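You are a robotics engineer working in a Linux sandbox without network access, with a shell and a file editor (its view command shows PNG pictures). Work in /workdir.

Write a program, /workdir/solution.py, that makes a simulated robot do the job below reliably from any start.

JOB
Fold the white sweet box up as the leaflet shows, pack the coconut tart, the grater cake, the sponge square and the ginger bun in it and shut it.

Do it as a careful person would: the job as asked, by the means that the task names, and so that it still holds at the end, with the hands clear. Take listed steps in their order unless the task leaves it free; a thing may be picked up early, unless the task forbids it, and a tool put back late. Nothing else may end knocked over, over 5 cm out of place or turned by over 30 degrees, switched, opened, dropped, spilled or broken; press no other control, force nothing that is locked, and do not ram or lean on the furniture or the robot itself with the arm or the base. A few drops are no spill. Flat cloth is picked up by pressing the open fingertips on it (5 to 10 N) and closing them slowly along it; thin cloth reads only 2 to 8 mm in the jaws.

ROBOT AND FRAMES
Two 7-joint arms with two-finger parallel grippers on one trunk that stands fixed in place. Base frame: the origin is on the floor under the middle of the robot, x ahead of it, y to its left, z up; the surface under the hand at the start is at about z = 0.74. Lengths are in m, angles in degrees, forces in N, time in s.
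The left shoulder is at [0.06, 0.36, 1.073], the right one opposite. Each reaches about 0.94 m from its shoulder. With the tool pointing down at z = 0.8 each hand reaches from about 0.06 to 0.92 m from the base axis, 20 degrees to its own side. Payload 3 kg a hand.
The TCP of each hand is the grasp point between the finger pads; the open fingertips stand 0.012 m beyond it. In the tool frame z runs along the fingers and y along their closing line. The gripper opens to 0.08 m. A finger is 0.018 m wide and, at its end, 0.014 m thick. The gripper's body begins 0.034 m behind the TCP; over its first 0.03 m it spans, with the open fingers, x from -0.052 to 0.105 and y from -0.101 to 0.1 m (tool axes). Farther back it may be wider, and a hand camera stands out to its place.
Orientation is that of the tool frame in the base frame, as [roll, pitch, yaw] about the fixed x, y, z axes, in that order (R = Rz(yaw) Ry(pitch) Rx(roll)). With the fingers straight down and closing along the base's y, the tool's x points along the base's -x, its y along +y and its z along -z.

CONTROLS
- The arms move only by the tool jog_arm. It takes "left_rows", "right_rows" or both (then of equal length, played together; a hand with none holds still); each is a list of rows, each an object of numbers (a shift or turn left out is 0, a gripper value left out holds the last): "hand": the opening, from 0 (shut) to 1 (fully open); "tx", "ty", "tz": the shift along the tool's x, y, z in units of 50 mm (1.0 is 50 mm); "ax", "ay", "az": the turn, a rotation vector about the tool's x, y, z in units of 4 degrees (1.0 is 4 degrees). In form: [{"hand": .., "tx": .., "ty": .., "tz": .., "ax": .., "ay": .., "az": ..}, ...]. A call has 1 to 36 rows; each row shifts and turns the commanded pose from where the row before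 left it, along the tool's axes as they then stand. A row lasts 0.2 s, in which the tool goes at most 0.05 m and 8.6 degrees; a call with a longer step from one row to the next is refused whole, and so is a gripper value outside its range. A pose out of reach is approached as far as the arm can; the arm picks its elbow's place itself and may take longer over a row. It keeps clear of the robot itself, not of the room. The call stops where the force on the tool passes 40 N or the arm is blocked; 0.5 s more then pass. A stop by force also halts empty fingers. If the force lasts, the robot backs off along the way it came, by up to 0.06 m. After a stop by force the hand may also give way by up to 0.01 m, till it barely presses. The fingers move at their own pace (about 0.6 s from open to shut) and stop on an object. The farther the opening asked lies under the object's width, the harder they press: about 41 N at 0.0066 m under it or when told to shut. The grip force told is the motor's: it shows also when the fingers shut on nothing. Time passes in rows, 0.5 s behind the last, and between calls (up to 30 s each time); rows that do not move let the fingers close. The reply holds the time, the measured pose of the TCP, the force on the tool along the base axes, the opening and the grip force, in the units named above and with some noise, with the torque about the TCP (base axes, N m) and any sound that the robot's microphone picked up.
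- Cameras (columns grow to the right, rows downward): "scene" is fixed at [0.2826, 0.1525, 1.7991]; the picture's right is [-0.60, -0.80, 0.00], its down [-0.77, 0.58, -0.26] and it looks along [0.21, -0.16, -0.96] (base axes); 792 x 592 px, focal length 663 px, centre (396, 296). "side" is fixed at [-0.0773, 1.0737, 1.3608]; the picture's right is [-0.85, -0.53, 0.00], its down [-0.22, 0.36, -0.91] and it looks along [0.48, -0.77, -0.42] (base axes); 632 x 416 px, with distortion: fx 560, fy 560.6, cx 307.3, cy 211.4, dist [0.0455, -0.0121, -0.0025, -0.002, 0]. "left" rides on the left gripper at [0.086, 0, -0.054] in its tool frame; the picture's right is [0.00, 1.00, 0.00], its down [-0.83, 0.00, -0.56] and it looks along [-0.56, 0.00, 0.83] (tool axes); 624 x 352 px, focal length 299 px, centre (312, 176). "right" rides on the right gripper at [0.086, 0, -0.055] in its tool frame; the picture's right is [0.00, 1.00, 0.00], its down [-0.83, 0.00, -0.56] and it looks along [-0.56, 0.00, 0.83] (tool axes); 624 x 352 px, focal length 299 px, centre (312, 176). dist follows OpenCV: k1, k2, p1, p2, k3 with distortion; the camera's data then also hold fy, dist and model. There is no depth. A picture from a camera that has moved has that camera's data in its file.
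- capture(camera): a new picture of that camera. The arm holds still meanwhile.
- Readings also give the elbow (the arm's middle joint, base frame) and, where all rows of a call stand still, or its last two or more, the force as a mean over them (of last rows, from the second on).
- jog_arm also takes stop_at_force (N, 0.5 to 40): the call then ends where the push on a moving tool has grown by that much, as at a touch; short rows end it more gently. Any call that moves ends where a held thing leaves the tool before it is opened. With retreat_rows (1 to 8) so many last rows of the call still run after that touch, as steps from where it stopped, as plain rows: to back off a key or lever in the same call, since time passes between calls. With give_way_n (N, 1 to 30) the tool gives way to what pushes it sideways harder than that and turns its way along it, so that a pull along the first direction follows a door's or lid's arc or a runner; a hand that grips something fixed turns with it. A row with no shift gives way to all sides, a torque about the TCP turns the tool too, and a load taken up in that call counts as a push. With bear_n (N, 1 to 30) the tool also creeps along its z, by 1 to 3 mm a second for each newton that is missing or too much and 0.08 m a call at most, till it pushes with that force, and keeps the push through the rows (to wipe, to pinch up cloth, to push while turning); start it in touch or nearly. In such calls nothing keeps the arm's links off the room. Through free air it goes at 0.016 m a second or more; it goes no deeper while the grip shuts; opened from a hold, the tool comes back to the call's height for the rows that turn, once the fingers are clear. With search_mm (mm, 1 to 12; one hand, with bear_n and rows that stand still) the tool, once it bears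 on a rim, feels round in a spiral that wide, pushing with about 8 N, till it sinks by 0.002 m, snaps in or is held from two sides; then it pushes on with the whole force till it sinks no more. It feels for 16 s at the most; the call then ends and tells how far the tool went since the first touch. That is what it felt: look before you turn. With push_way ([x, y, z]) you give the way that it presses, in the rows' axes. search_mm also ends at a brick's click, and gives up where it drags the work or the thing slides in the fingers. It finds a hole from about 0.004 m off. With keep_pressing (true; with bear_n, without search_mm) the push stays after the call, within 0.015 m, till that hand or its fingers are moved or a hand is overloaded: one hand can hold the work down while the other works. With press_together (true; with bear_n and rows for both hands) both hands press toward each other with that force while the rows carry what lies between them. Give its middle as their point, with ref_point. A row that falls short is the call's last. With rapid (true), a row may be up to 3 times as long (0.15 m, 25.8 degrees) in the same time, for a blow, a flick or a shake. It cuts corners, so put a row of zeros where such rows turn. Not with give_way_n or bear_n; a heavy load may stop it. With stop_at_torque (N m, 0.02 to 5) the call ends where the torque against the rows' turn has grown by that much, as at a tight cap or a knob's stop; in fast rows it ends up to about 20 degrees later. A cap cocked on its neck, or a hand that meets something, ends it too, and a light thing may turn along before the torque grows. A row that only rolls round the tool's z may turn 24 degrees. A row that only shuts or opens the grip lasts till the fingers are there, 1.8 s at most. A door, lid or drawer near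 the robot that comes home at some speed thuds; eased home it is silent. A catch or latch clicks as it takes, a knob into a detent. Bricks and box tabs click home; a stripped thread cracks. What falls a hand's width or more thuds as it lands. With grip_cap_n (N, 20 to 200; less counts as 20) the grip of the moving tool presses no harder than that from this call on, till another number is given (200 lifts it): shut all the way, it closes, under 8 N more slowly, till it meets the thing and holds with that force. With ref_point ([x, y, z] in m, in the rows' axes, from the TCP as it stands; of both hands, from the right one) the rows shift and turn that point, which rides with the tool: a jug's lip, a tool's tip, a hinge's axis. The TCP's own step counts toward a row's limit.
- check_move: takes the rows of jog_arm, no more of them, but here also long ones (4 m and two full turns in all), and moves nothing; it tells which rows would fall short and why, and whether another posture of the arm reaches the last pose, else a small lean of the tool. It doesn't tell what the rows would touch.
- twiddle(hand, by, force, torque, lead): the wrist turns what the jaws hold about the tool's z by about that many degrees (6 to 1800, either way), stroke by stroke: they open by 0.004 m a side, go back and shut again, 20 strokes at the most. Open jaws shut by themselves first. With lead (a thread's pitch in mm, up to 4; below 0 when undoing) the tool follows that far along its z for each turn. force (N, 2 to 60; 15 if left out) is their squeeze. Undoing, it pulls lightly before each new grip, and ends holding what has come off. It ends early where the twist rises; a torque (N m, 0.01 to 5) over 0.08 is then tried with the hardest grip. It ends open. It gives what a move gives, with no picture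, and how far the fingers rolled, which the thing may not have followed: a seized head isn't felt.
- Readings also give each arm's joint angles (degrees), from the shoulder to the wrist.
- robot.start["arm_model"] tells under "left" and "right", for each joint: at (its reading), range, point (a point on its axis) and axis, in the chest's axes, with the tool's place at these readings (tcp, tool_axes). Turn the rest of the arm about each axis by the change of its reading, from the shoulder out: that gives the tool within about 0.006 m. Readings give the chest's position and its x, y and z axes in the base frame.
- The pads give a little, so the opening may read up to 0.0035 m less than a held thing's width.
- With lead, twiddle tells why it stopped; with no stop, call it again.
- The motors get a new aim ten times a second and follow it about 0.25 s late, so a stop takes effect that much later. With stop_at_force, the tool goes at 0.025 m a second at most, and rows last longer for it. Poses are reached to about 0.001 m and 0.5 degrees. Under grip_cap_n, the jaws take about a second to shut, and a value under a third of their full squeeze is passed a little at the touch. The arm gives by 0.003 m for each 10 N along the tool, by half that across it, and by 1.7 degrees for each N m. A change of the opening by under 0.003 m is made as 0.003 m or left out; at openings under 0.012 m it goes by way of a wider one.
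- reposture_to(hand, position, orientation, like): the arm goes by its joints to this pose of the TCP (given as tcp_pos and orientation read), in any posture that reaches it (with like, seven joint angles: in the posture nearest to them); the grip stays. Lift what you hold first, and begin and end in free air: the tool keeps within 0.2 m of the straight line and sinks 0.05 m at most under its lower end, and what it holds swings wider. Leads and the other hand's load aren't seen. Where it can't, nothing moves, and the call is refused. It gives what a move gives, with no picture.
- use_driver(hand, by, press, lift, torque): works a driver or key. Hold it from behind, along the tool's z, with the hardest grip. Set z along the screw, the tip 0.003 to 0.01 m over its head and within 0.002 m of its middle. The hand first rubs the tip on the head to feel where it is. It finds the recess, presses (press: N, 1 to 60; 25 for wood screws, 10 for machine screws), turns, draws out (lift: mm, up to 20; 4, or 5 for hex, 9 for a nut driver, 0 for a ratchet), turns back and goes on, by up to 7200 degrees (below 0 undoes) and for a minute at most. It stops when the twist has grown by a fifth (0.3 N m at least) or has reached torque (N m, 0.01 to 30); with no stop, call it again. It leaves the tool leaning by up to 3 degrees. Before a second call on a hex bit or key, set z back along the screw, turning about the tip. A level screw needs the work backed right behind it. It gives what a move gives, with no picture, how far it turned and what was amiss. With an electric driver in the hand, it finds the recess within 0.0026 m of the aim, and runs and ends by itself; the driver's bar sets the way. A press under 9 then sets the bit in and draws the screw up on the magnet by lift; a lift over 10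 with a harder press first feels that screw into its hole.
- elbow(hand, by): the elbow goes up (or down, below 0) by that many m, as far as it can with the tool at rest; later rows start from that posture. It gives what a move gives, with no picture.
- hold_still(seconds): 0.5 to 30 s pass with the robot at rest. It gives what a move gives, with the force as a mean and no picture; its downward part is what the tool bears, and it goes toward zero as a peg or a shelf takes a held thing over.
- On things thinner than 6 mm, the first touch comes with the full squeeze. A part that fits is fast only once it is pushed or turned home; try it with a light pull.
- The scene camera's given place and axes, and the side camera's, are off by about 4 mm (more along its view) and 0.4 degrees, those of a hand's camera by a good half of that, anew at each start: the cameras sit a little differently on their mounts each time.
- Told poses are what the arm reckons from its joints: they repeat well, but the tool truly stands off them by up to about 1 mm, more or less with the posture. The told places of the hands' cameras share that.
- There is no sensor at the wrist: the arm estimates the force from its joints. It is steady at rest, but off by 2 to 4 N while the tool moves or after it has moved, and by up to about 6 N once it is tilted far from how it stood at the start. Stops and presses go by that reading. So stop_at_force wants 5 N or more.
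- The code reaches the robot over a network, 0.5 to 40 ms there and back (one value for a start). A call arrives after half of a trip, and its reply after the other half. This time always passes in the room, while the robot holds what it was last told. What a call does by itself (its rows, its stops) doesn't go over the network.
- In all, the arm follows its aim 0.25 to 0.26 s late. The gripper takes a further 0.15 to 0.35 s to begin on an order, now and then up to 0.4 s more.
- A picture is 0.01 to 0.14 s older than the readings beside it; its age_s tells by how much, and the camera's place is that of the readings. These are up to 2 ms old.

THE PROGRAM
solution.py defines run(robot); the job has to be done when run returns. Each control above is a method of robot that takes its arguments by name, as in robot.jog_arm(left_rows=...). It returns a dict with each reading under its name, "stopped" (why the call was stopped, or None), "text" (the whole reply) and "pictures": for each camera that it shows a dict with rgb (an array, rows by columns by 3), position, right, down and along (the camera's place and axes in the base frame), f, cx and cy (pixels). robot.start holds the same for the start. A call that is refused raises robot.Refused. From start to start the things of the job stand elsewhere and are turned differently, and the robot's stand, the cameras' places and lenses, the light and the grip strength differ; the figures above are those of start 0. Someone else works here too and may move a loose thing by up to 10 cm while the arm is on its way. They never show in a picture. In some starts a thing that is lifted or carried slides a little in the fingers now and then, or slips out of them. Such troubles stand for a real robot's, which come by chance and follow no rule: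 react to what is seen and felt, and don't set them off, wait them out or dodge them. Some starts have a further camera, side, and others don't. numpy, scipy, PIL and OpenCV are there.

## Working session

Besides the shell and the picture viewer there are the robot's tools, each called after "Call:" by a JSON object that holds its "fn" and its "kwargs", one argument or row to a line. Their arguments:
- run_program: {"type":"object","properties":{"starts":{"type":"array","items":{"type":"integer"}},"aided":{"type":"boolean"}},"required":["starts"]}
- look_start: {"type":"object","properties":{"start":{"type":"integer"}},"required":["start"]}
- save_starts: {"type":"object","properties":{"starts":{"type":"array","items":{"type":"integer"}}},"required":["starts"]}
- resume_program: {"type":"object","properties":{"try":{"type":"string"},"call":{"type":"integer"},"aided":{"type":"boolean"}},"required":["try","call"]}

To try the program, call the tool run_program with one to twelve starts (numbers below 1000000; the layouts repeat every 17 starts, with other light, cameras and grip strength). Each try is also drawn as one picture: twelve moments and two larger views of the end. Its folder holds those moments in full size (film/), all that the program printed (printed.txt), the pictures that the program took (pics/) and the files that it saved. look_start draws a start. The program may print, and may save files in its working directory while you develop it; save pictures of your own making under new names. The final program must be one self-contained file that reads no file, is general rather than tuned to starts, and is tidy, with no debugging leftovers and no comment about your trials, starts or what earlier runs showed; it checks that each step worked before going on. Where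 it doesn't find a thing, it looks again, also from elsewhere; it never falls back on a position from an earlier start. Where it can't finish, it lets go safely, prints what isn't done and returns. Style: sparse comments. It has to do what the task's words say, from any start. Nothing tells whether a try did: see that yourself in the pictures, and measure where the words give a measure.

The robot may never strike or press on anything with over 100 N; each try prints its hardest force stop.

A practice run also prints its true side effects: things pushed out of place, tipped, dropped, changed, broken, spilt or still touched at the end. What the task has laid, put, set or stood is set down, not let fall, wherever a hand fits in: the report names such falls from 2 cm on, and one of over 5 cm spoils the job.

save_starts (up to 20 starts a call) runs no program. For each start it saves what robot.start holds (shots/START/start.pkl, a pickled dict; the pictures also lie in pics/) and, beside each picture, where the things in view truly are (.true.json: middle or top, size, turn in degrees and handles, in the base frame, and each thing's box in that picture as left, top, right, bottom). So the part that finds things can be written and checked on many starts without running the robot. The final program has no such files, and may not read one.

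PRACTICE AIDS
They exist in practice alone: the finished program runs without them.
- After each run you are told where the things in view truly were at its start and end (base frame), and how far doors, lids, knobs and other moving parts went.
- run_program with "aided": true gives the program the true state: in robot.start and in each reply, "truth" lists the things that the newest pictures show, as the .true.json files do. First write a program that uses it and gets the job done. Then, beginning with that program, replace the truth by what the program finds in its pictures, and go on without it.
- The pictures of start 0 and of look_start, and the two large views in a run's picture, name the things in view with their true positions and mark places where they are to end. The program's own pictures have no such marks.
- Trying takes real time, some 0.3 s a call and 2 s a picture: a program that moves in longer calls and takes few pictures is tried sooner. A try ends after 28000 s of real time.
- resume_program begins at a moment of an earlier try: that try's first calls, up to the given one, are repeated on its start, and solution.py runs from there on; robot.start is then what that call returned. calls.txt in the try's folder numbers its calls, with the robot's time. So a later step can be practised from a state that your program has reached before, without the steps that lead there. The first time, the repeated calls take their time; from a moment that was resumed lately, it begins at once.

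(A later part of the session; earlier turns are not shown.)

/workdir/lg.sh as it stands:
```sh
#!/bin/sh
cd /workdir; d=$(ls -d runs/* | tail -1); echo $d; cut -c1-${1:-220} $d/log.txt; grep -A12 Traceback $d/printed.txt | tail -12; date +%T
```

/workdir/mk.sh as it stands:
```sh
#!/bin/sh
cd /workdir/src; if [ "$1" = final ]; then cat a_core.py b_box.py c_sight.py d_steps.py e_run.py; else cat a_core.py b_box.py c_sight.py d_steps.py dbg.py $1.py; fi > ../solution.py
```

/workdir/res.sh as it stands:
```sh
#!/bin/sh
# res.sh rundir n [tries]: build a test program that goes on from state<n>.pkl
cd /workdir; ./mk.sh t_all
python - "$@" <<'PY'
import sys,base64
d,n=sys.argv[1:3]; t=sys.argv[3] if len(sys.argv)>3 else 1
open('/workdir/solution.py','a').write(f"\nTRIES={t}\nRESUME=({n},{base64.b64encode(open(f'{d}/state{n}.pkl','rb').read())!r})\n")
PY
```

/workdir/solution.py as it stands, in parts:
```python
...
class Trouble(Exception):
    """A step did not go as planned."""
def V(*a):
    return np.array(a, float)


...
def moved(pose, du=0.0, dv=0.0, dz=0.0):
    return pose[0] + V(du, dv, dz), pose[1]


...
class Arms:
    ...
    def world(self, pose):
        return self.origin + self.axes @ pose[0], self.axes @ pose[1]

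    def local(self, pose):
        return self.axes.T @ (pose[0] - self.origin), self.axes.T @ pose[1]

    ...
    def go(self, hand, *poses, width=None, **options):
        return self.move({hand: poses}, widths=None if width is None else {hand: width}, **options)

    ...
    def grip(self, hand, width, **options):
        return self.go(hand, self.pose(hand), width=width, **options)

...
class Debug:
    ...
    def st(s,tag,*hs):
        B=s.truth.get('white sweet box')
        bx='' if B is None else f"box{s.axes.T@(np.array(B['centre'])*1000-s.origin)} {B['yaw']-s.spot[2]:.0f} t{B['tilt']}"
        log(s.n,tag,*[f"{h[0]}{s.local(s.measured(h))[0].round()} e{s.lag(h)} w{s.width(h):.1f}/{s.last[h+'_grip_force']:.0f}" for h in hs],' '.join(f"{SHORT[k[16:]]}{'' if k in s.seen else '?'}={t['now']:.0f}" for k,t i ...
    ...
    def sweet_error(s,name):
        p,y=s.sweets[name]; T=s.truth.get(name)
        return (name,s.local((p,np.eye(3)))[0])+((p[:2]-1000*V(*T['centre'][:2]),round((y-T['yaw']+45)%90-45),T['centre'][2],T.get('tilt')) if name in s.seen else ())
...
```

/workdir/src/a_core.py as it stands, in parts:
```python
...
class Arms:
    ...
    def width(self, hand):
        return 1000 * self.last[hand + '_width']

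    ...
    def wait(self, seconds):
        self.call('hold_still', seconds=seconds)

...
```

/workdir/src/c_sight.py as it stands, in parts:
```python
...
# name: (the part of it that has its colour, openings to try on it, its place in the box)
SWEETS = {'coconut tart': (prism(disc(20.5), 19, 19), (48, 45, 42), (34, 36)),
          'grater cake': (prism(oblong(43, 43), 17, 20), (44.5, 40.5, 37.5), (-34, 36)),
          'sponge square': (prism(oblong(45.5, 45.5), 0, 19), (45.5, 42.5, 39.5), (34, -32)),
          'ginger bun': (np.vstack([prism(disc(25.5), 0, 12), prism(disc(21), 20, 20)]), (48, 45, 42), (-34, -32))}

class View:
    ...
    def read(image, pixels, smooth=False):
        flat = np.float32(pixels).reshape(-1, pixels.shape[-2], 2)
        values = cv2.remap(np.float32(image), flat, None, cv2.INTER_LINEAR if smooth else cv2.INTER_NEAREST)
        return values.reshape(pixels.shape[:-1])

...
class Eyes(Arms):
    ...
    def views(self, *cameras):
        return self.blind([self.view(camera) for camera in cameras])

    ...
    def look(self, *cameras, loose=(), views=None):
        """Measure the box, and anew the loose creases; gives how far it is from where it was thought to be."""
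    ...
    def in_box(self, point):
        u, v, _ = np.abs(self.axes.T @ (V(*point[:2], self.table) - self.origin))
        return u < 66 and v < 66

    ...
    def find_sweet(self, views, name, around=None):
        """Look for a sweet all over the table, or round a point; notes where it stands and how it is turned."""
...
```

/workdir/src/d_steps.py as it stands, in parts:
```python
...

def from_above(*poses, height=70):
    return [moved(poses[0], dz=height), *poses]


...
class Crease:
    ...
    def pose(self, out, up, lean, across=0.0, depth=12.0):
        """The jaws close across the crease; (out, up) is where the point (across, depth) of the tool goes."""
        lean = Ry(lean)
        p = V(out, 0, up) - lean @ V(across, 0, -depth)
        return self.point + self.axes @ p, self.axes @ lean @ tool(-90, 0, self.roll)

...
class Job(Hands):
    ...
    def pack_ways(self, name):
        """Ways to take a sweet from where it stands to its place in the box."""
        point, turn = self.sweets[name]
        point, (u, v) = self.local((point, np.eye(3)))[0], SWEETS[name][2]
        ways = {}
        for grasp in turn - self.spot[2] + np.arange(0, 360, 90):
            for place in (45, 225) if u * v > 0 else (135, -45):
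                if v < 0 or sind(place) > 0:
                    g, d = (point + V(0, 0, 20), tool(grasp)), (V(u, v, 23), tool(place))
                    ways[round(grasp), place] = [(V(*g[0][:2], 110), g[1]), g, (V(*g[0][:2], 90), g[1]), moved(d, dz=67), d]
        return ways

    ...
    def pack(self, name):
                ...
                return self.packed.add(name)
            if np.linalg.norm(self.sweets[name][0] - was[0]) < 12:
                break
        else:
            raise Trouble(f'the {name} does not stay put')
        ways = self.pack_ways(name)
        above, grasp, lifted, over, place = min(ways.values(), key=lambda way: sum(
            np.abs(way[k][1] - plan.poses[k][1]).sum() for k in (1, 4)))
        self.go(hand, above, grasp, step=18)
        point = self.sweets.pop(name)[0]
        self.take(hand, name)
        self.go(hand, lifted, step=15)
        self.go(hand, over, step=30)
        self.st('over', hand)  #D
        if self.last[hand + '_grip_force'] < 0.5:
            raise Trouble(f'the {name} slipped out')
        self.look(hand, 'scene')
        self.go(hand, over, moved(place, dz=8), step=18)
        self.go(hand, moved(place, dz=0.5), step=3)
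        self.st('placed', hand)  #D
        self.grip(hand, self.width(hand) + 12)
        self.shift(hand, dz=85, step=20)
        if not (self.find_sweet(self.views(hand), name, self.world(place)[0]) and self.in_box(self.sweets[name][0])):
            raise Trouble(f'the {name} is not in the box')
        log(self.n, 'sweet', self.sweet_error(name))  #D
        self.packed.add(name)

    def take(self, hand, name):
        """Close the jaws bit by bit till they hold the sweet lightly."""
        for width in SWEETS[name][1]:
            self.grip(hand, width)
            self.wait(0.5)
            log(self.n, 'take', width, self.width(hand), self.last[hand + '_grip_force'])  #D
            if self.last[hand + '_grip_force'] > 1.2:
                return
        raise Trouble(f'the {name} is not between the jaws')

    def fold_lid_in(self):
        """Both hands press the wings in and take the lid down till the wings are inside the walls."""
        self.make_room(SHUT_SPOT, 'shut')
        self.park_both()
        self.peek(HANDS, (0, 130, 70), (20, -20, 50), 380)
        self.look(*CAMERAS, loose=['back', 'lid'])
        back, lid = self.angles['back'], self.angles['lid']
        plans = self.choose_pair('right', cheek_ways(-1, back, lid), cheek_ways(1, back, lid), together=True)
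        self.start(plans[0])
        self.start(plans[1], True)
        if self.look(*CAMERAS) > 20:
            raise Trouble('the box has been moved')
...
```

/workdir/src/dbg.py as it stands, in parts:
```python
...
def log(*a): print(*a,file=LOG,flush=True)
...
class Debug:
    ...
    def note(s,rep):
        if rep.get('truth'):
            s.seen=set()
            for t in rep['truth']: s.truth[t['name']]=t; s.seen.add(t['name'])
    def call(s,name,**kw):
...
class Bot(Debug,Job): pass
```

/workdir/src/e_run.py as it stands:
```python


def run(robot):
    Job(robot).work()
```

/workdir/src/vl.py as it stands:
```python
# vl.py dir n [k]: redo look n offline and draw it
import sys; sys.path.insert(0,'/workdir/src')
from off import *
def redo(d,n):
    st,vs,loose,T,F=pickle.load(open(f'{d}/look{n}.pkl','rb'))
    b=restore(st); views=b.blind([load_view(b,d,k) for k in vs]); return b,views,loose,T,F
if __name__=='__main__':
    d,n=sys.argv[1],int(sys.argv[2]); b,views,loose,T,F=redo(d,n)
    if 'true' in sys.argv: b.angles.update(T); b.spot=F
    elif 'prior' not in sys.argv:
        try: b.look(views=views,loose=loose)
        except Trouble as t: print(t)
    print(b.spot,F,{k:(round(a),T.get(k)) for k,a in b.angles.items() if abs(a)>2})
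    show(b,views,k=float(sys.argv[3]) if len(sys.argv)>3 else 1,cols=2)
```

```bash
cd /workdir && tail -n +50 dev/t54.py | head -22; grep -n "def move" -A32 dev/lib*.py 2>/dev/null | head -60; ls dev | head -80
```

```text
        for k in range(2):
            for j in range(2):
                g=(V(c[0],c[1],12+8+12),tool((y0 if w<50 else 142)+180*k)); d=(V(u,v,3+8+12),tool(yd+180*j))
                if v>0 and d[1][1,0]>0: continue
                var[k,j]=[moved(g,dz=70),g,moved(g,dz=70),moved(d,dz=80),d]
        p=b.choose(var,(h,)); b.start(p); g,d=p.poses[1],p.poses[-1]
        b.grip(h,66); b.go(h,g,step=15); b.grip(h,w-(2 if w<50 else 5)); b.wait(.5); log('%.1f/%.1f'%(b.width(h),b.last[h+'_grip_force']))
        b.go(h,p.poses[2],step=15); log('%.1f/%.1f'%(b.width(h),b.last[h+'_grip_force']))
        b.go(h,p.poses[3],step=30); b.go(h,moved(d,dz=8),step=20); b.go(h,moved(d,dz=.5),step=3); b.st('down',h); b.grip(h,w+6); b.shift(h,dz=80,step=20); b.cap('side')
        log(name,b.local((1000*V(*b.truth[name]['centre']),np.eye(3)))[0])
def main(b):
    setup(b); b.frame((570,167.7,20))
    b.clutter=[(b.origin,b.axes,V(90,90,60)),(b.origin+b.axes@V(0,150,100),b.axes,V(100,80,110))]
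    pack(b); b.park('right'); b.st('packed')
    lid=17; bw=43
    L,R=both_(b,lambda s:{(lean,roll):[moved(cheek(s,bw,lid,115,lean,roll),dz=40),cheek(s,bw,lid,77,lean,roll),cheek(s,80,40,77,lean,roll),cheek(s,88,72,77,lean,roll)] for lean in (15,25) for roll in (180,0)})
    b.start(R); b.start(L,True)
    def P(bw,lid,u): return {'left':cheek(1,bw,lid,u,*L.key),'right':cheek(-1,bw,lid,u,*R.key)}
    def mv(*ps,**k): b.move({h:[p[h] for p in ps] for h in HANDS},**k)
    mv(P(bw,lid,115),widths={'left':0,'right':0}); mv(P(bw,lid,96)); mv(P(bw,lid,86),step=3); b.st('half',*HANDS); mv(P(bw,lid,76),step=3); b.st('squeeze',*HANDS); b.cap('side')
    for x,y in ((62,28),(75,36),(82,46),(86,58),(88,72)):
        mv(P(x,y,76),step=8); b.cap('side'); b.st(f'{x},{y}',*HANDS)
box.py
clear.py
col.py
core.py
crop.py
dbg.py
geo.py
kin.py
lay.py
lay2.py
lib1.py
lib2.py
maps.py
mont.py
off.py
old
rect.py
starts.py
steps.py
t20.py
t21.py
t22.py
t23.py
t24.py
t25.py
t26.py
t27.py
t28.py
t29.py
t30.py
t31.py
t32.py
t33.py
t34.py
t35.py
t36.py
t37.py
t38.py
t39.py
t40.py
t41.py
t42.py
t43.py
t44.py
t45.py
t46.py
t47.py
t48.py
t49.py
t50.py
t51.py
t52.py
t53.py
t54.py
t55.py
t56.py
```

```bash
cd /workdir && cat > src/t_x.py <<'EOF'
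def run(robot):
    b=Bot(robot); b.note(robot.start); h='right'
    def raw(*ws):
        r=b.call('jog_arm',right_rows=[{} if w is None else {'hand':w/80} for w in ws]); log('  ask',ws,'->',round(b.width(h),1),b.last[h+'_grip_force'],'t',b.last['t'])
    def w(n=2):
        for _ in range(n): b.wait(.5); log('     wait',round(b.width(h),1),b.last[h+'_grip_force'])
    raw(48); w(3); raw(68); w(1)
    raw(48); raw(48); w(3); raw(68); w(1)
    raw(47); w(2); raw(None); w(1); raw(68); w(1)
    raw(56); raw(52); raw(48); w(1); raw(45); w(1); raw(68); w(1)
    raw(60,56,53,50,47); w(2); raw(47); w(1); raw(68); w(1)
EOF
./mk.sh t_x
```

```text
(no output)
```

Call:
{"fn": "resume_program", "kwargs": {
  "try": "089_start3",
  "call": 428,
  "aided": true
}}

```text
start 3: the program ran to its end; ended at 670 s after 35 calls; force stops 0; side effects: none; picture: runs/090_start3/film.png
truly, at the start (base frame, m): white sweet box middle [0.5, 0.208, 0.741], turned -7.0 degrees; coconut tart middle [0.635, -0.133, 0.762], turned 162.0 degrees; white sweet box inside top [0.501, 0.21, 0.743], turned -7.0 degrees; grater cake middle [0.609, -0.211, 0.762], turned 166.0 degrees; sponge square middle [0.583, -0.288, 0.762], turned 157.0 degrees; ginger bun middle [0.557, -0.366, 0.762], turned 162.0 degrees; cooling board middle [0.596, -0.249, 0.746], turned 162.0 degrees; white sweet box right side middle [0.606, 0.195, 0.741], turned to 0.0 degrees (shut 90.0, open 0.0); white sweet box right back ear middle [0.62, 0.304, 0.741], turned to 0.0 degrees (shut 90.0, open 0.0); white sweet box right front ear middle [0.592, 0.083, 0.741], turned to -0.0 degrees (shut 90.0, open 0.0); leaflet middle [0.872, 0.054, 0.873], turned -83.0 degrees; white sweet box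 back wall middle [0.514, 0.318, 0.741], turned to -0.0 degrees (shut 90.0, open 0.0); white sweet box front wall middle [0.486, 0.098, 0.741], turned to -0.0 degrees (shut 90.0, open 0.0); white sweet box wall top middle [0.483, 0.07, 0.741], turned to -0.0 degrees (shut 90.0, open 0.0); white sweet box right lid wing middle [0.623, 0.415, 0.741], turned to 0.0 degrees (shut 90.0, open 0.0); white sweet box inner wall middle [0.48, 0.043, 0.741], turned to 0.0 degrees (shut 90.0, open 0.0)
truly, at the end (base frame, m): white sweet box middle [0.525, 0.197, 0.741], turned 4.0 degrees; coconut tart middle [0.633, -0.131, 0.762], turned 154.0 degrees; white sweet box inside top [0.525, 0.198, 0.743], turned 4.0 degrees; grater cake middle [0.609, -0.211, 0.762], turned 166.0 degrees; sponge square middle [0.583, -0.288, 0.762], turned 157.0 degrees; ginger bun middle [0.557, -0.366, 0.762], turned 162.0 degrees; cooling board middle [0.596, -0.249, 0.746], turned 162.0 degrees; white sweet box lid flap middle [0.512, 0.365, 0.93], turned to 100.0 degrees (shut 90.0, open 0.0); white sweet box lid middle [0.513, 0.351, 0.851], turned to 20.5 degrees (shut 90.0, open 0.0); white sweet box left lid wing middle [0.428, 0.33, 0.86], turned to 60.7 degrees (shut 90.0, open 0.0); white sweet box right lid wing middle [0.6, 0.344, 0.861], turned to 60.6 degrees (shut 90.0, open 0.0); white sweet box back wall middle [0.517, 0.3, 0.759], turned to 45.3 degrees (shut 90.0, open 0.0); white sweet box right front ear middle [0.584, 0.118, 0.767], turned to 89.6 degrees (shut 90.0, open 0.0); white sweet box front wall middle [0.532, 0.11, 0.766], turned to 89.5 degrees (shut 90.0, open 0.0); white sweet box wall top middle [0.531, 0.113, 0.791], turned to 79.2 degrees (shut 90.0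, open 0.0); white sweet box left back ear middle [0.464, 0.276, 0.767], turned to 88.3 degrees (shut 90.0, open 0.0)
truly, parts that move: white sweet box right side turns from 90 (shut) to 0 (open) degrees: 0 at the start, 0 to 88.8 on the way, 88.7 at the end; white sweet box right back ear turns from 90 (shut) to 0 (open) degrees: 0 at the start, 0 to 88 on the way, 88 at the end; white sweet box right front ear turns from 90 (shut) to 0 (open) degrees: -0 at the start, -0 to 90.2 on the way, 89.6 at the end; white sweet box back wall turns from 90 (shut) to 0 (open) degrees: -0 at the start, -0.1 to 45.3 on the way, 45.3 at the end; white sweet box front wall turns from 90 (shut) to 0 (open) degrees: -0 at the start, -0 to 90.5 on the way, 89.5 at the end; white sweet box wall top turns from 90 (shut) to 0 (open) degrees: -0 at the start, -0 to 80.9 on the way, 79.2 at the end; white sweet box right lid wing turns from 90 (shut) to 0 (open) degrees: 0 at the start, 0 to 121.1 on the way, 60.6 at the end; white sweet box inner wall turns from 90 (shut) to 0 (open) degrees: 0 at the start, 0 to 101.7 on the way, 99.8 at the end
```

```bash
cd /workdir && ./lg.sh
```

```text
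runs/090_start3
1 jog_arm TEXT [] STOP stopped in row 1 (right hand): the held thing left the tool; the commanded pose is now the measured one
  ask (48,) -> 40.6 8.9 t 634.5
     wait 48.8 0.6
     wait 47.9 0.6
     wait 47.9 0.5
  ask (68,) -> 68.0 0.0 t 638.6
     wait 68.0 0.0
  ask (48,) -> 48.2 0.2 t 640.7
  ask (48,) -> 48.2 1.0 t 641.4
     wait 48.2 0.4
     wait 48.2 0.9
     wait 48.2 0.8
  ask (68,) -> 68.3 0.1 t 645.5
     wait 68.3 0.0
  ask (47,) -> 47.5 1.3 t 647.6
     wait 47.5 1.0
     wait 47.5 0.8
  ask (None,) -> 47.5 1.0 t 650.4
     wait 47.5 0.9
  ask (68,) -> 68.3 0.0 t 652.5
     wait 68.3 0.1
  ask (56,) -> 56.4 0.1 t 654.4
  ask (52,) -> 52.5 0.1 t 655.3
23 jog_arm TEXT [] STOP stopped in row 1 (right hand): the held thing left the tool; the commanded pose is now the measured one
  ask (48,) -> 47.2 2.6 t 656.4
     wait 46.9 1.2
25 jog_arm TEXT [] STOP stopped in row 1 (right hand): the held thing left the tool; the commanded pose is now the measured one
  ask (45,) -> 44.6 2.1 t 658.5
     wait 44.6 2.6
  ask (68,) -> 68.6 0.1 t 660.6
     wait 68.6 0.0
29 jog_arm TEXT [] STOP stopped in row 5 (right hand): the held thing left the tool; the commanded pose is now the measured one
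  ask (60, 56, 53, 50, 47) -> 45.9 2.0 t 663.7
     wait 45.9 2.2
     wait 45.5 1.2
  ask (47,) -> 45.5 1.9 t 666.4
     wait 45.5 1.6
  ask (68,) -> 67.7 0.1 t 668.5
     wait 67.7 0.0
10:39:01
```

```bash
cd /workdir && python - <<'EOF'
p='/workdir/src/c_sight.py'; s=open(p).read()
s=s.replace("19, 19), (48, 45, 42), (34, 36))","19, 19), (54, 45.5, 42), (34, 36))")
s=s.replace("(44.5, 40.5, 37.5)","(50, 44.2, 40.7)").replace("(45.5, 42.5, 39.5)","(51, 45.4, 42)").replace("(48, 45, 42), (-34, -32)","(54, 46.5, 43), (-34, -32)")
open(p,'w').write(s)
p='/workdir/src/d_steps.py'; s=open(p).read()
old=s[s.index("        self.go(hand, above, grasp, step=18)"):s.index("    def fold_lid_in")]
new='''        self.go(hand, above, grasp, step=18)
        del self.sweets[name]
        home = self.aim[hand]
        try:
            self.take(hand, name)
            self.go(hand, lifted, step=15)
            self.keep(hand, name)
            self.go(hand, over, step=30)
            self.look(hand, 'scene')
            self.keep(hand, name)
            self.go(hand, over, moved(place, dz=8), step=18)
            self.go(hand, moved(place, dz=0.5), step=3)
            self.st('placed', hand)  #D
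        except Trouble:
            if self.squeeze(hand) > 0.8:
                home = self.local(home)
                self.go(hand, raised(self.pose(hand)), raised(home), home, step=15)
            raise
        finally:
            self.grip(hand, self.width(hand) + 14)
            self.go(hand, raised(self.pose(hand), 110), step=20)
        if not (self.find_sweet(self.views(hand), name, self.world(place)[0]) and self.in_box(self.sweets[name][0])):
            raise Trouble(f'the {name} is not in the box')
        log(self.n, 'sweet', self.sweet_error(name))  #D
        self.packed.add(name)

    def squeeze(self, hand):
        """The grip's force, as a mean of some readings."""
        return np.mean([self.call('hold_still', seconds=0.5)[hand + '_grip_force'] for _ in range(3)])

    def take(self, hand, name):
        """Close the jaws bit by bit till they hold the sweet too lightly to dent it."""
        for width in SWEETS[name][1]:
            self.grip(hand, width)
            self.wait(0.7)
            force = self.squeeze(hand)
            log(self.n, 'take', width, self.width(hand), force)  #D
            if force > 1.6 and width < 50:
                break
        self.keep(hand, name)

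    def keep(self, hand, name):
        force = self.squeeze(hand)
        log(self.n, 'keep', self.width(hand), force)  #D
        if force < 0.8:
            raise Trouble(f'the {name} is not between the jaws')

'''
s=s.replace(old,new)
s=s.replace("[(V(*g[0][:2], 110), g[1]), g, (V(*g[0][:2], 90), g[1]), moved(d, dz=67), d]","[raised(g, 110), g, raised(g), raised(d), d]")
s=s.replace("def from_above(","def raised(pose, z=84):\n    return V(*pose[0][:2], z), pose[1]\n\n\ndef from_above(")
open(p,'w').write(s)
EOF
./res.sh runs/089_start3 424; echo CHEAT=True >> solution.py
```

```text
(no output)
```

Call:
{"fn": "resume_program", "kwargs": {
  "try": "089_start3",
  "call": 424,
  "aided": true
}}

```text
start 3: the program ran to its end; ended at 858 s after 181 calls; force stops 0; side effects: none; picture: runs/091_start3/film.png
truly, at the start (base frame, m): white sweet box middle [0.5, 0.208, 0.741], turned -7.0 degrees; coconut tart middle [0.635, -0.133, 0.762], turned 162.0 degrees; white sweet box inside top [0.501, 0.21, 0.743], turned -7.0 degrees; grater cake middle [0.609, -0.211, 0.762], turned 166.0 degrees; sponge square middle [0.583, -0.288, 0.762], turned 157.0 degrees; ginger bun middle [0.557, -0.366, 0.762], turned 162.0 degrees; cooling board middle [0.596, -0.249, 0.746], turned 162.0 degrees; white sweet box right side middle [0.606, 0.195, 0.741], turned to 0.0 degrees (shut 90.0, open 0.0); white sweet box right back ear middle [0.62, 0.304, 0.741], turned to 0.0 degrees (shut 90.0, open 0.0); white sweet box right front ear middle [0.592, 0.083, 0.741], turned to -0.0 degrees (shut 90.0, open 0.0); leaflet middle [0.872, 0.054, 0.873], turned -83.0 degrees; white sweet box back wall middle [0.514, 0.318, 0.741], turned to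 -0.0 degrees (shut 90.0, open 0.0); white sweet box front wall middle [0.486, 0.098, 0.741], turned to -0.0 degrees (shut 90.0, open 0.0); white sweet box wall top middle [0.483, 0.07, 0.741], turned to -0.0 degrees (shut 90.0, open 0.0); white sweet box right lid wing middle [0.623, 0.415, 0.741], turned to 0.0 degrees (shut 90.0, open 0.0); white sweet box inner wall middle [0.48, 0.043, 0.741], turned to 0.0 degrees (shut 90.0, open 0.0)
truly, at the end (base frame, m): white sweet box middle [0.524, 0.192, 0.741], turned 4.0 degrees; coconut tart middle [0.556, 0.232, 0.753], turned -94.0 degrees; white sweet box inside top [0.524, 0.194, 0.743], turned 4.0 degrees; grater cake middle [0.486, 0.231, 0.753], turned -40.0 degrees; sponge square middle [0.563, 0.16, 0.753], turned -37.0 degrees; ginger bun middle [0.492, 0.156, 0.753], turned -99.0 degrees; white sweet box wall top middle [0.53, 0.109, 0.791], turned to 79.2 degrees (shut 90.0, open 0.0); white sweet box inner wall middle [0.53, 0.113, 0.768], turned to 99.8 degrees (shut 90.0, open 0.0); white sweet box front wall middle [0.53, 0.106, 0.766], turned to 89.5 degrees (shut 90.0, open 0.0); white sweet box lid flap middle [0.529, 0.12, 0.767], turned to 100.0 degrees (shut 90.0, open 0.0); white sweet box lid middle [0.524, 0.197, 0.789], turned to 90.8 degrees (shut 90.0, open 0.0); white sweet box left lid wing middle [0.446, 0.188, 0.77], turned to 87.8 degrees (shut 90.0, open 0.0); white sweet box left side middle [0.442, 0.186, 0.766], turned to 89.3 degrees (shut 90.0, open 0.0); white sweet box right lid wing middle [0.601, 0.2, 0.77], turned to 87.8 degrees (shut 90.0, open 0.0); white sweet box right side middle [0.605, 0.199, 0.766], turned to 89.3 degrees (shut 90.0, open 0.0); white sweet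 box left back ear middle [0.464, 0.271, 0.766], turned to 90.0 degrees (shut 90.0, open 0.0)
truly, parts that move: white sweet box right side turns from 90 (shut) to 0 (open) degrees: 0 at the start, 0 to 89.3 on the way, 89.3 at the end; white sweet box right back ear turns from 90 (shut) to 0 (open) degrees: 0 at the start, 0 to 89.5 on the way, 89.5 at the end; white sweet box right front ear turns from 90 (shut) to 0 (open) degrees: -0 at the start, -0 to 90.2 on the way, 89.6 at the end; white sweet box back wall turns from 90 (shut) to 0 (open) degrees: -0 at the start, -0.1 to 90.5 on the way, 90.5 at the end; white sweet box front wall turns from 90 (shut) to 0 (open) degrees: -0 at the start, -0 to 90.5 on the way, 89.5 at the end; white sweet box wall top turns from 90 (shut) to 0 (open) degrees: -0 at the start, -0 to 80.9 on the way, 79.2 at the end; white sweet box right lid wing turns from 90 (shut) to 0 (open) degrees: 0 at the start, 0 to 121.1 on the way, 87.8 at the end; white sweet box inner wall turns from 90 (shut) to 0 (open) degrees: 0 at the start, 0 to 101.7 on the way, 99.8 at the end
shut_lid: the lid rests at 86 degrees
Not done: shut_lid
```

```bash
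cd /workdir && ./lg.sh
```

```text
runs/091_start3
424 == pack coconut tart t=625
424 plan r (-57, 45) room 59
427 sweet ('coconut tart', array([  82.1, -335.2,   12. ]), array([-1.,  1.]), -37, 0.762, 0)
433 take 54 54.1 0.03333333333333333
438 take 45.5 45.5 2.2333333333333334
441 keep 45.5 2.3000000000000003
442 jog_arm TEXT [] STOP stopped in row 1 (right hand): the held thing left the tool; the commanded pose is now the measured one
446 keep 45.5 2.4666666666666663
449 look rs d1 sh0.97 [525. 197.   5.] err[ 0.1 -0.4  0.6] BW=39(45) LID=28(20) 0.4s
452 keep 45.5 2.1333333333333333
454 placed r[34. 36. 24.] e[-0.1 -0.   0.4] w45.5/2 WT=79 FW=90 IW=100 LF?=90 RF=90 FL=100 LID?=20 LS=89 RS=89 LW?=61 RW?=61 BW=45 LB=88 RB=88 box[-0.1  0.4  1. ] -1 t0
457 sweet ('coconut tart', array([32.9, 35.1,  3. ]), array([-1.9, -1.8]), 35, 0.753, 0)
457 == pack grater cake t=663
457 plan r (-20, 135) room 59
460 sweet ('grater cake', array([  48.3, -412.8,   12. ]), array([-2.5,  0. ]), -1, 0.762, 0)
466 take 50 49.8 0.10000000000000002
471 take 44.2 43.6 0.06666666666666667
476 take 40.7 41.300000000000004 1.9000000000000001
479 keep 41.300000000000004 1.5999999999999999
483 keep 41.300000000000004 2.1
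486 look rs d4 sh0.96 [524. 201.   5.] err[-1.2  3.5  0.6] BW=40(45) LID=28(20) LW=65(61) 0.4s
489 keep 41.300000000000004 1.9666666666666668
491 placed r[-33.  36.  24.] e[0.5 0.3 0.2] w40.9/1 WT=79 FW=90 IW=100 LF=90 RF?=90 FL=100 LID?=20 LS=89 RS=89 LW?=61 RW?=61 BW=45 LB=88 RB=88 box[ 0.9 -3.6  1. ] -1 t0
494 sweet ('grater cake', array([-33. ,  35.9,   3. ]), array([ 2. , -1.3]), 0, 0.753, 0)
494 == pack sponge square t=706
494 plan r (-33, 135) room 59
497 sweet ('sponge square', array([  20.7, -494.3,   12. ]), array([ 1. , -2.5]), -10, 0.762, 0)
503 take 51 51.2 0.10000000000000002
508 take 45.4 45.5 1.9333333333333333
511 keep 45.5 1.5999999999999999
515 keep 45.5 1.7333333333333332
518 look rs d5 sh0.98 [525. 196.   4.] err[-0.5 -1.5  0.1] BW=39(45) 0.4s
521 keep 45.5 1.6000000000000003
523 placed r[ 34. -32.  23.] e[ 0.5 -0.2 -0.2] w45.2/0 WT=79 FW=90 IW=100 LF=90 RF=90 FL=100 LID?=20 LS=89 RS=89 LW?=61 RW?=61 BW=45 LB?=88 RB=88 box[0.6 1.4 1. ] -0 t0
526 sweet ('sponge square', array([ 36.6, -36.7,   3. ]), array([-0.1, -1.2]), 2, 0.753, 0)
526 == pack ginger bun t=745
526 plan r (-69, 45) room 59
529 sweet ('ginger bun', array([ -11.9, -563.3,   12. ]), array([-0.5, -1. ]), -32, 0.762, 0)
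535 take 54 54.1 0.03333333333333333
540 take 46.5 46.5 1.5
545 take 43 43.6 3.733333333333333
548 keep 43.6 3.9
552 keep 43.6 4.0
555 look rs d1 sh0.98 [524. 195.   4.] err[-0.6 -1.1  0. ] BW=40(45) 0.4s
558 keep 43.6 3.6999999999999997
560 placed r[-34. -32.  23.] e[-0.5 -0.1 -0.6] w43.6/4 WT=79 FW=90 IW=100 LF=90 RF=90 FL=100 LID?=20 LS=89 RS=89 LW?=61 RW?=61 BW=45 LB=88 RB?=88 box[0.7 1.1 1. ] -0 t0
563 sweet ('ginger bun', array([-35.1, -32.9,   3. ]), array([-0.1, -0.6]), 37, 0.753, 0)
563 == fold_lid_in t=789
563 make_room shut 0.1s
565 plan l (20, 0) room 78
569 look slr d3 sh0.99 [525. 197.   5.] err[0.2 1.5 0.5] BW=45(45)~1.2 LID=21(20)~1.4 1.0s
569 plan r 22 room 43
574 plan l 15 room 43
578 look slr d3 sh0.92 [524. 195.   4.] err[-1.  -1.   0.2]  0.6s
581 squeezed l[ 93. 167. 170.] e[ 0.6  0.1 -0.4] w0.0/32 r[-93. 167. 169.] e[-0.5  1.  -0. ] w0.0/34 WT=79 FW?=90 IW?=100 LF?=90 RF?=90 FL=100 LID=21 LS=89 RS=89 LW=89 RW=89 BW=43 LB=88 RB=88 box[0.1 1.  1. ] -0 t0
582 path l[ 93.  98. 181.] e[ 0.6 -0.3 -0.8] w0.0/31 r[-94.  99. 180.] e[-0.6  0.3 -0. ] w0.0/33 WT=79 FW?=90 IW?=100 LF?=90 RF?=90 FL=100 LID=26 LS=89 RS=89 LW=89 RW=90 BW=62 LB=88 RB=88 box[0. 0. 2.] -0 t0
583 path l[ 93.  43. 169.] e[ 0.9 -1.1 -0.5] w0.0/32 r[-93.  44. 168.] e[-0.3 -0.1  0.1] w0.0/33 WT=79 FW?=90 IW?=100 LF?=90 RF?=90 FL=100 LID=32 LS=89 RS=89 LW=89 RW=90 BW=77 LB=88 RB=88 box[0. 0. 1.] -0 t0
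584 path l[ 93.   8. 146.] e[ 0.7 -0.1 -0.6] w0.0/32 r[-94.   8. 145.] e[-0.8  0.1  0.3] w0.0/33 WT=79 FW?=90 IW?=100 LF?=90 RF?=90 FL=100 LID=42 LS=89 RS=89 LW=89 RW=89 BW=84 LB=89 RB=89 box[0. 0. 1.] 1 t0
585 path l[ 93. -16. 116.] e[ 1.3 -0.5 -0.6] w0.0/33 r[-94. -15. 116.] e[-1.   0.3  0.4] w0.0/34 WT=79 FW?=90 IW=100 LF?=90 RF?=90 FL=100 LID=52 LS=89 RS=89 LW=89 RW=88 BW?=84 LB=90 RB=90 box[0. 0. 1.] -0 t0
586 path l[ 93. -29.  82.] e[ 1.  -0.2 -0.5] w0.0/32 r[-94. -28.  82.] e[-1.1  0.6  0.6] w0.0/33 WT=79 FW=90 IW=100 LF?=90 RF?=90 FL=100 LID=67 LS=89 RS=89 LW=88 RW=89 BW?=84 LB=90 RB?=90 box[-0. -1.  1.] -0 t0
591 look slr d1 sh0.99 [523. 195.   5.] err[-0.9  0.9  0.3] BW=91~0.6 LID=55(57)~0.9 1.0s
591 == shut_lid t=831
591 plan r 0 room 60
597 look rs d1 sh0.98 [524. 195.   4.] err[-0.   0.7  0.1]  0.4s
601 pressed r[ -0. -48.  61.] e[-0.1  0.5  0.8] w0.0/33 WT=79 FW=90 IW=100 LF?=90 RF?=90 FL=100 LID=91 LS=89 RS=89 LW=88 RW=88 BW=90 LB?=90 RB?=90 box[-0.2 -2.7  1. ] -0 t0
602 plan r (60, 0) room 221
605 look rs d3 sh0.99 [524. 192.   4.] err[-0.2 -0.1 -0.1] LID=86(91)~0.7 FL=92(100) 0.6s
605 TROUBLE the lid rests at 86 degrees
605 halt l[  9. 475. 336.] e[ 0.5 -0.2 -0.2] w0.0/33 r[ -40. -108.  236.] e[-0.3  0.3  0.7] w0.0/33 WT=79 FW=90 IW=100 LF?=90 RF?=90 FL=100 LID=91 LS=89 RS=89 LW=88 RW=88 BW?=90 LB=90 RB?=90 box[0.2 0.1 1. ] -0 t0
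END t=858 pics 29
10:46:13
```

```bash
cd /workdir && python src/vl.py runs/091_start3 605 1.5 true
```

```text
[524.  192.    4.3] [524.  192.    4.3] {'front': (90, 89.5), 'top': (79, 79.2), 'inner': (100, 99.8), 'back': (91, None), 'lid': (91, 90.8), 'flap': (100, 100.0), 'far side': (89, 89.3), 'far back ear': (92, None), 'far front ear': (90, None), 'far wing': (88, 87.8), 'near side': (89, 89.3), 'near back ear': (90, 90.0), 'near front ear': (90, None), 'near wing': (88, 87.8)}
```

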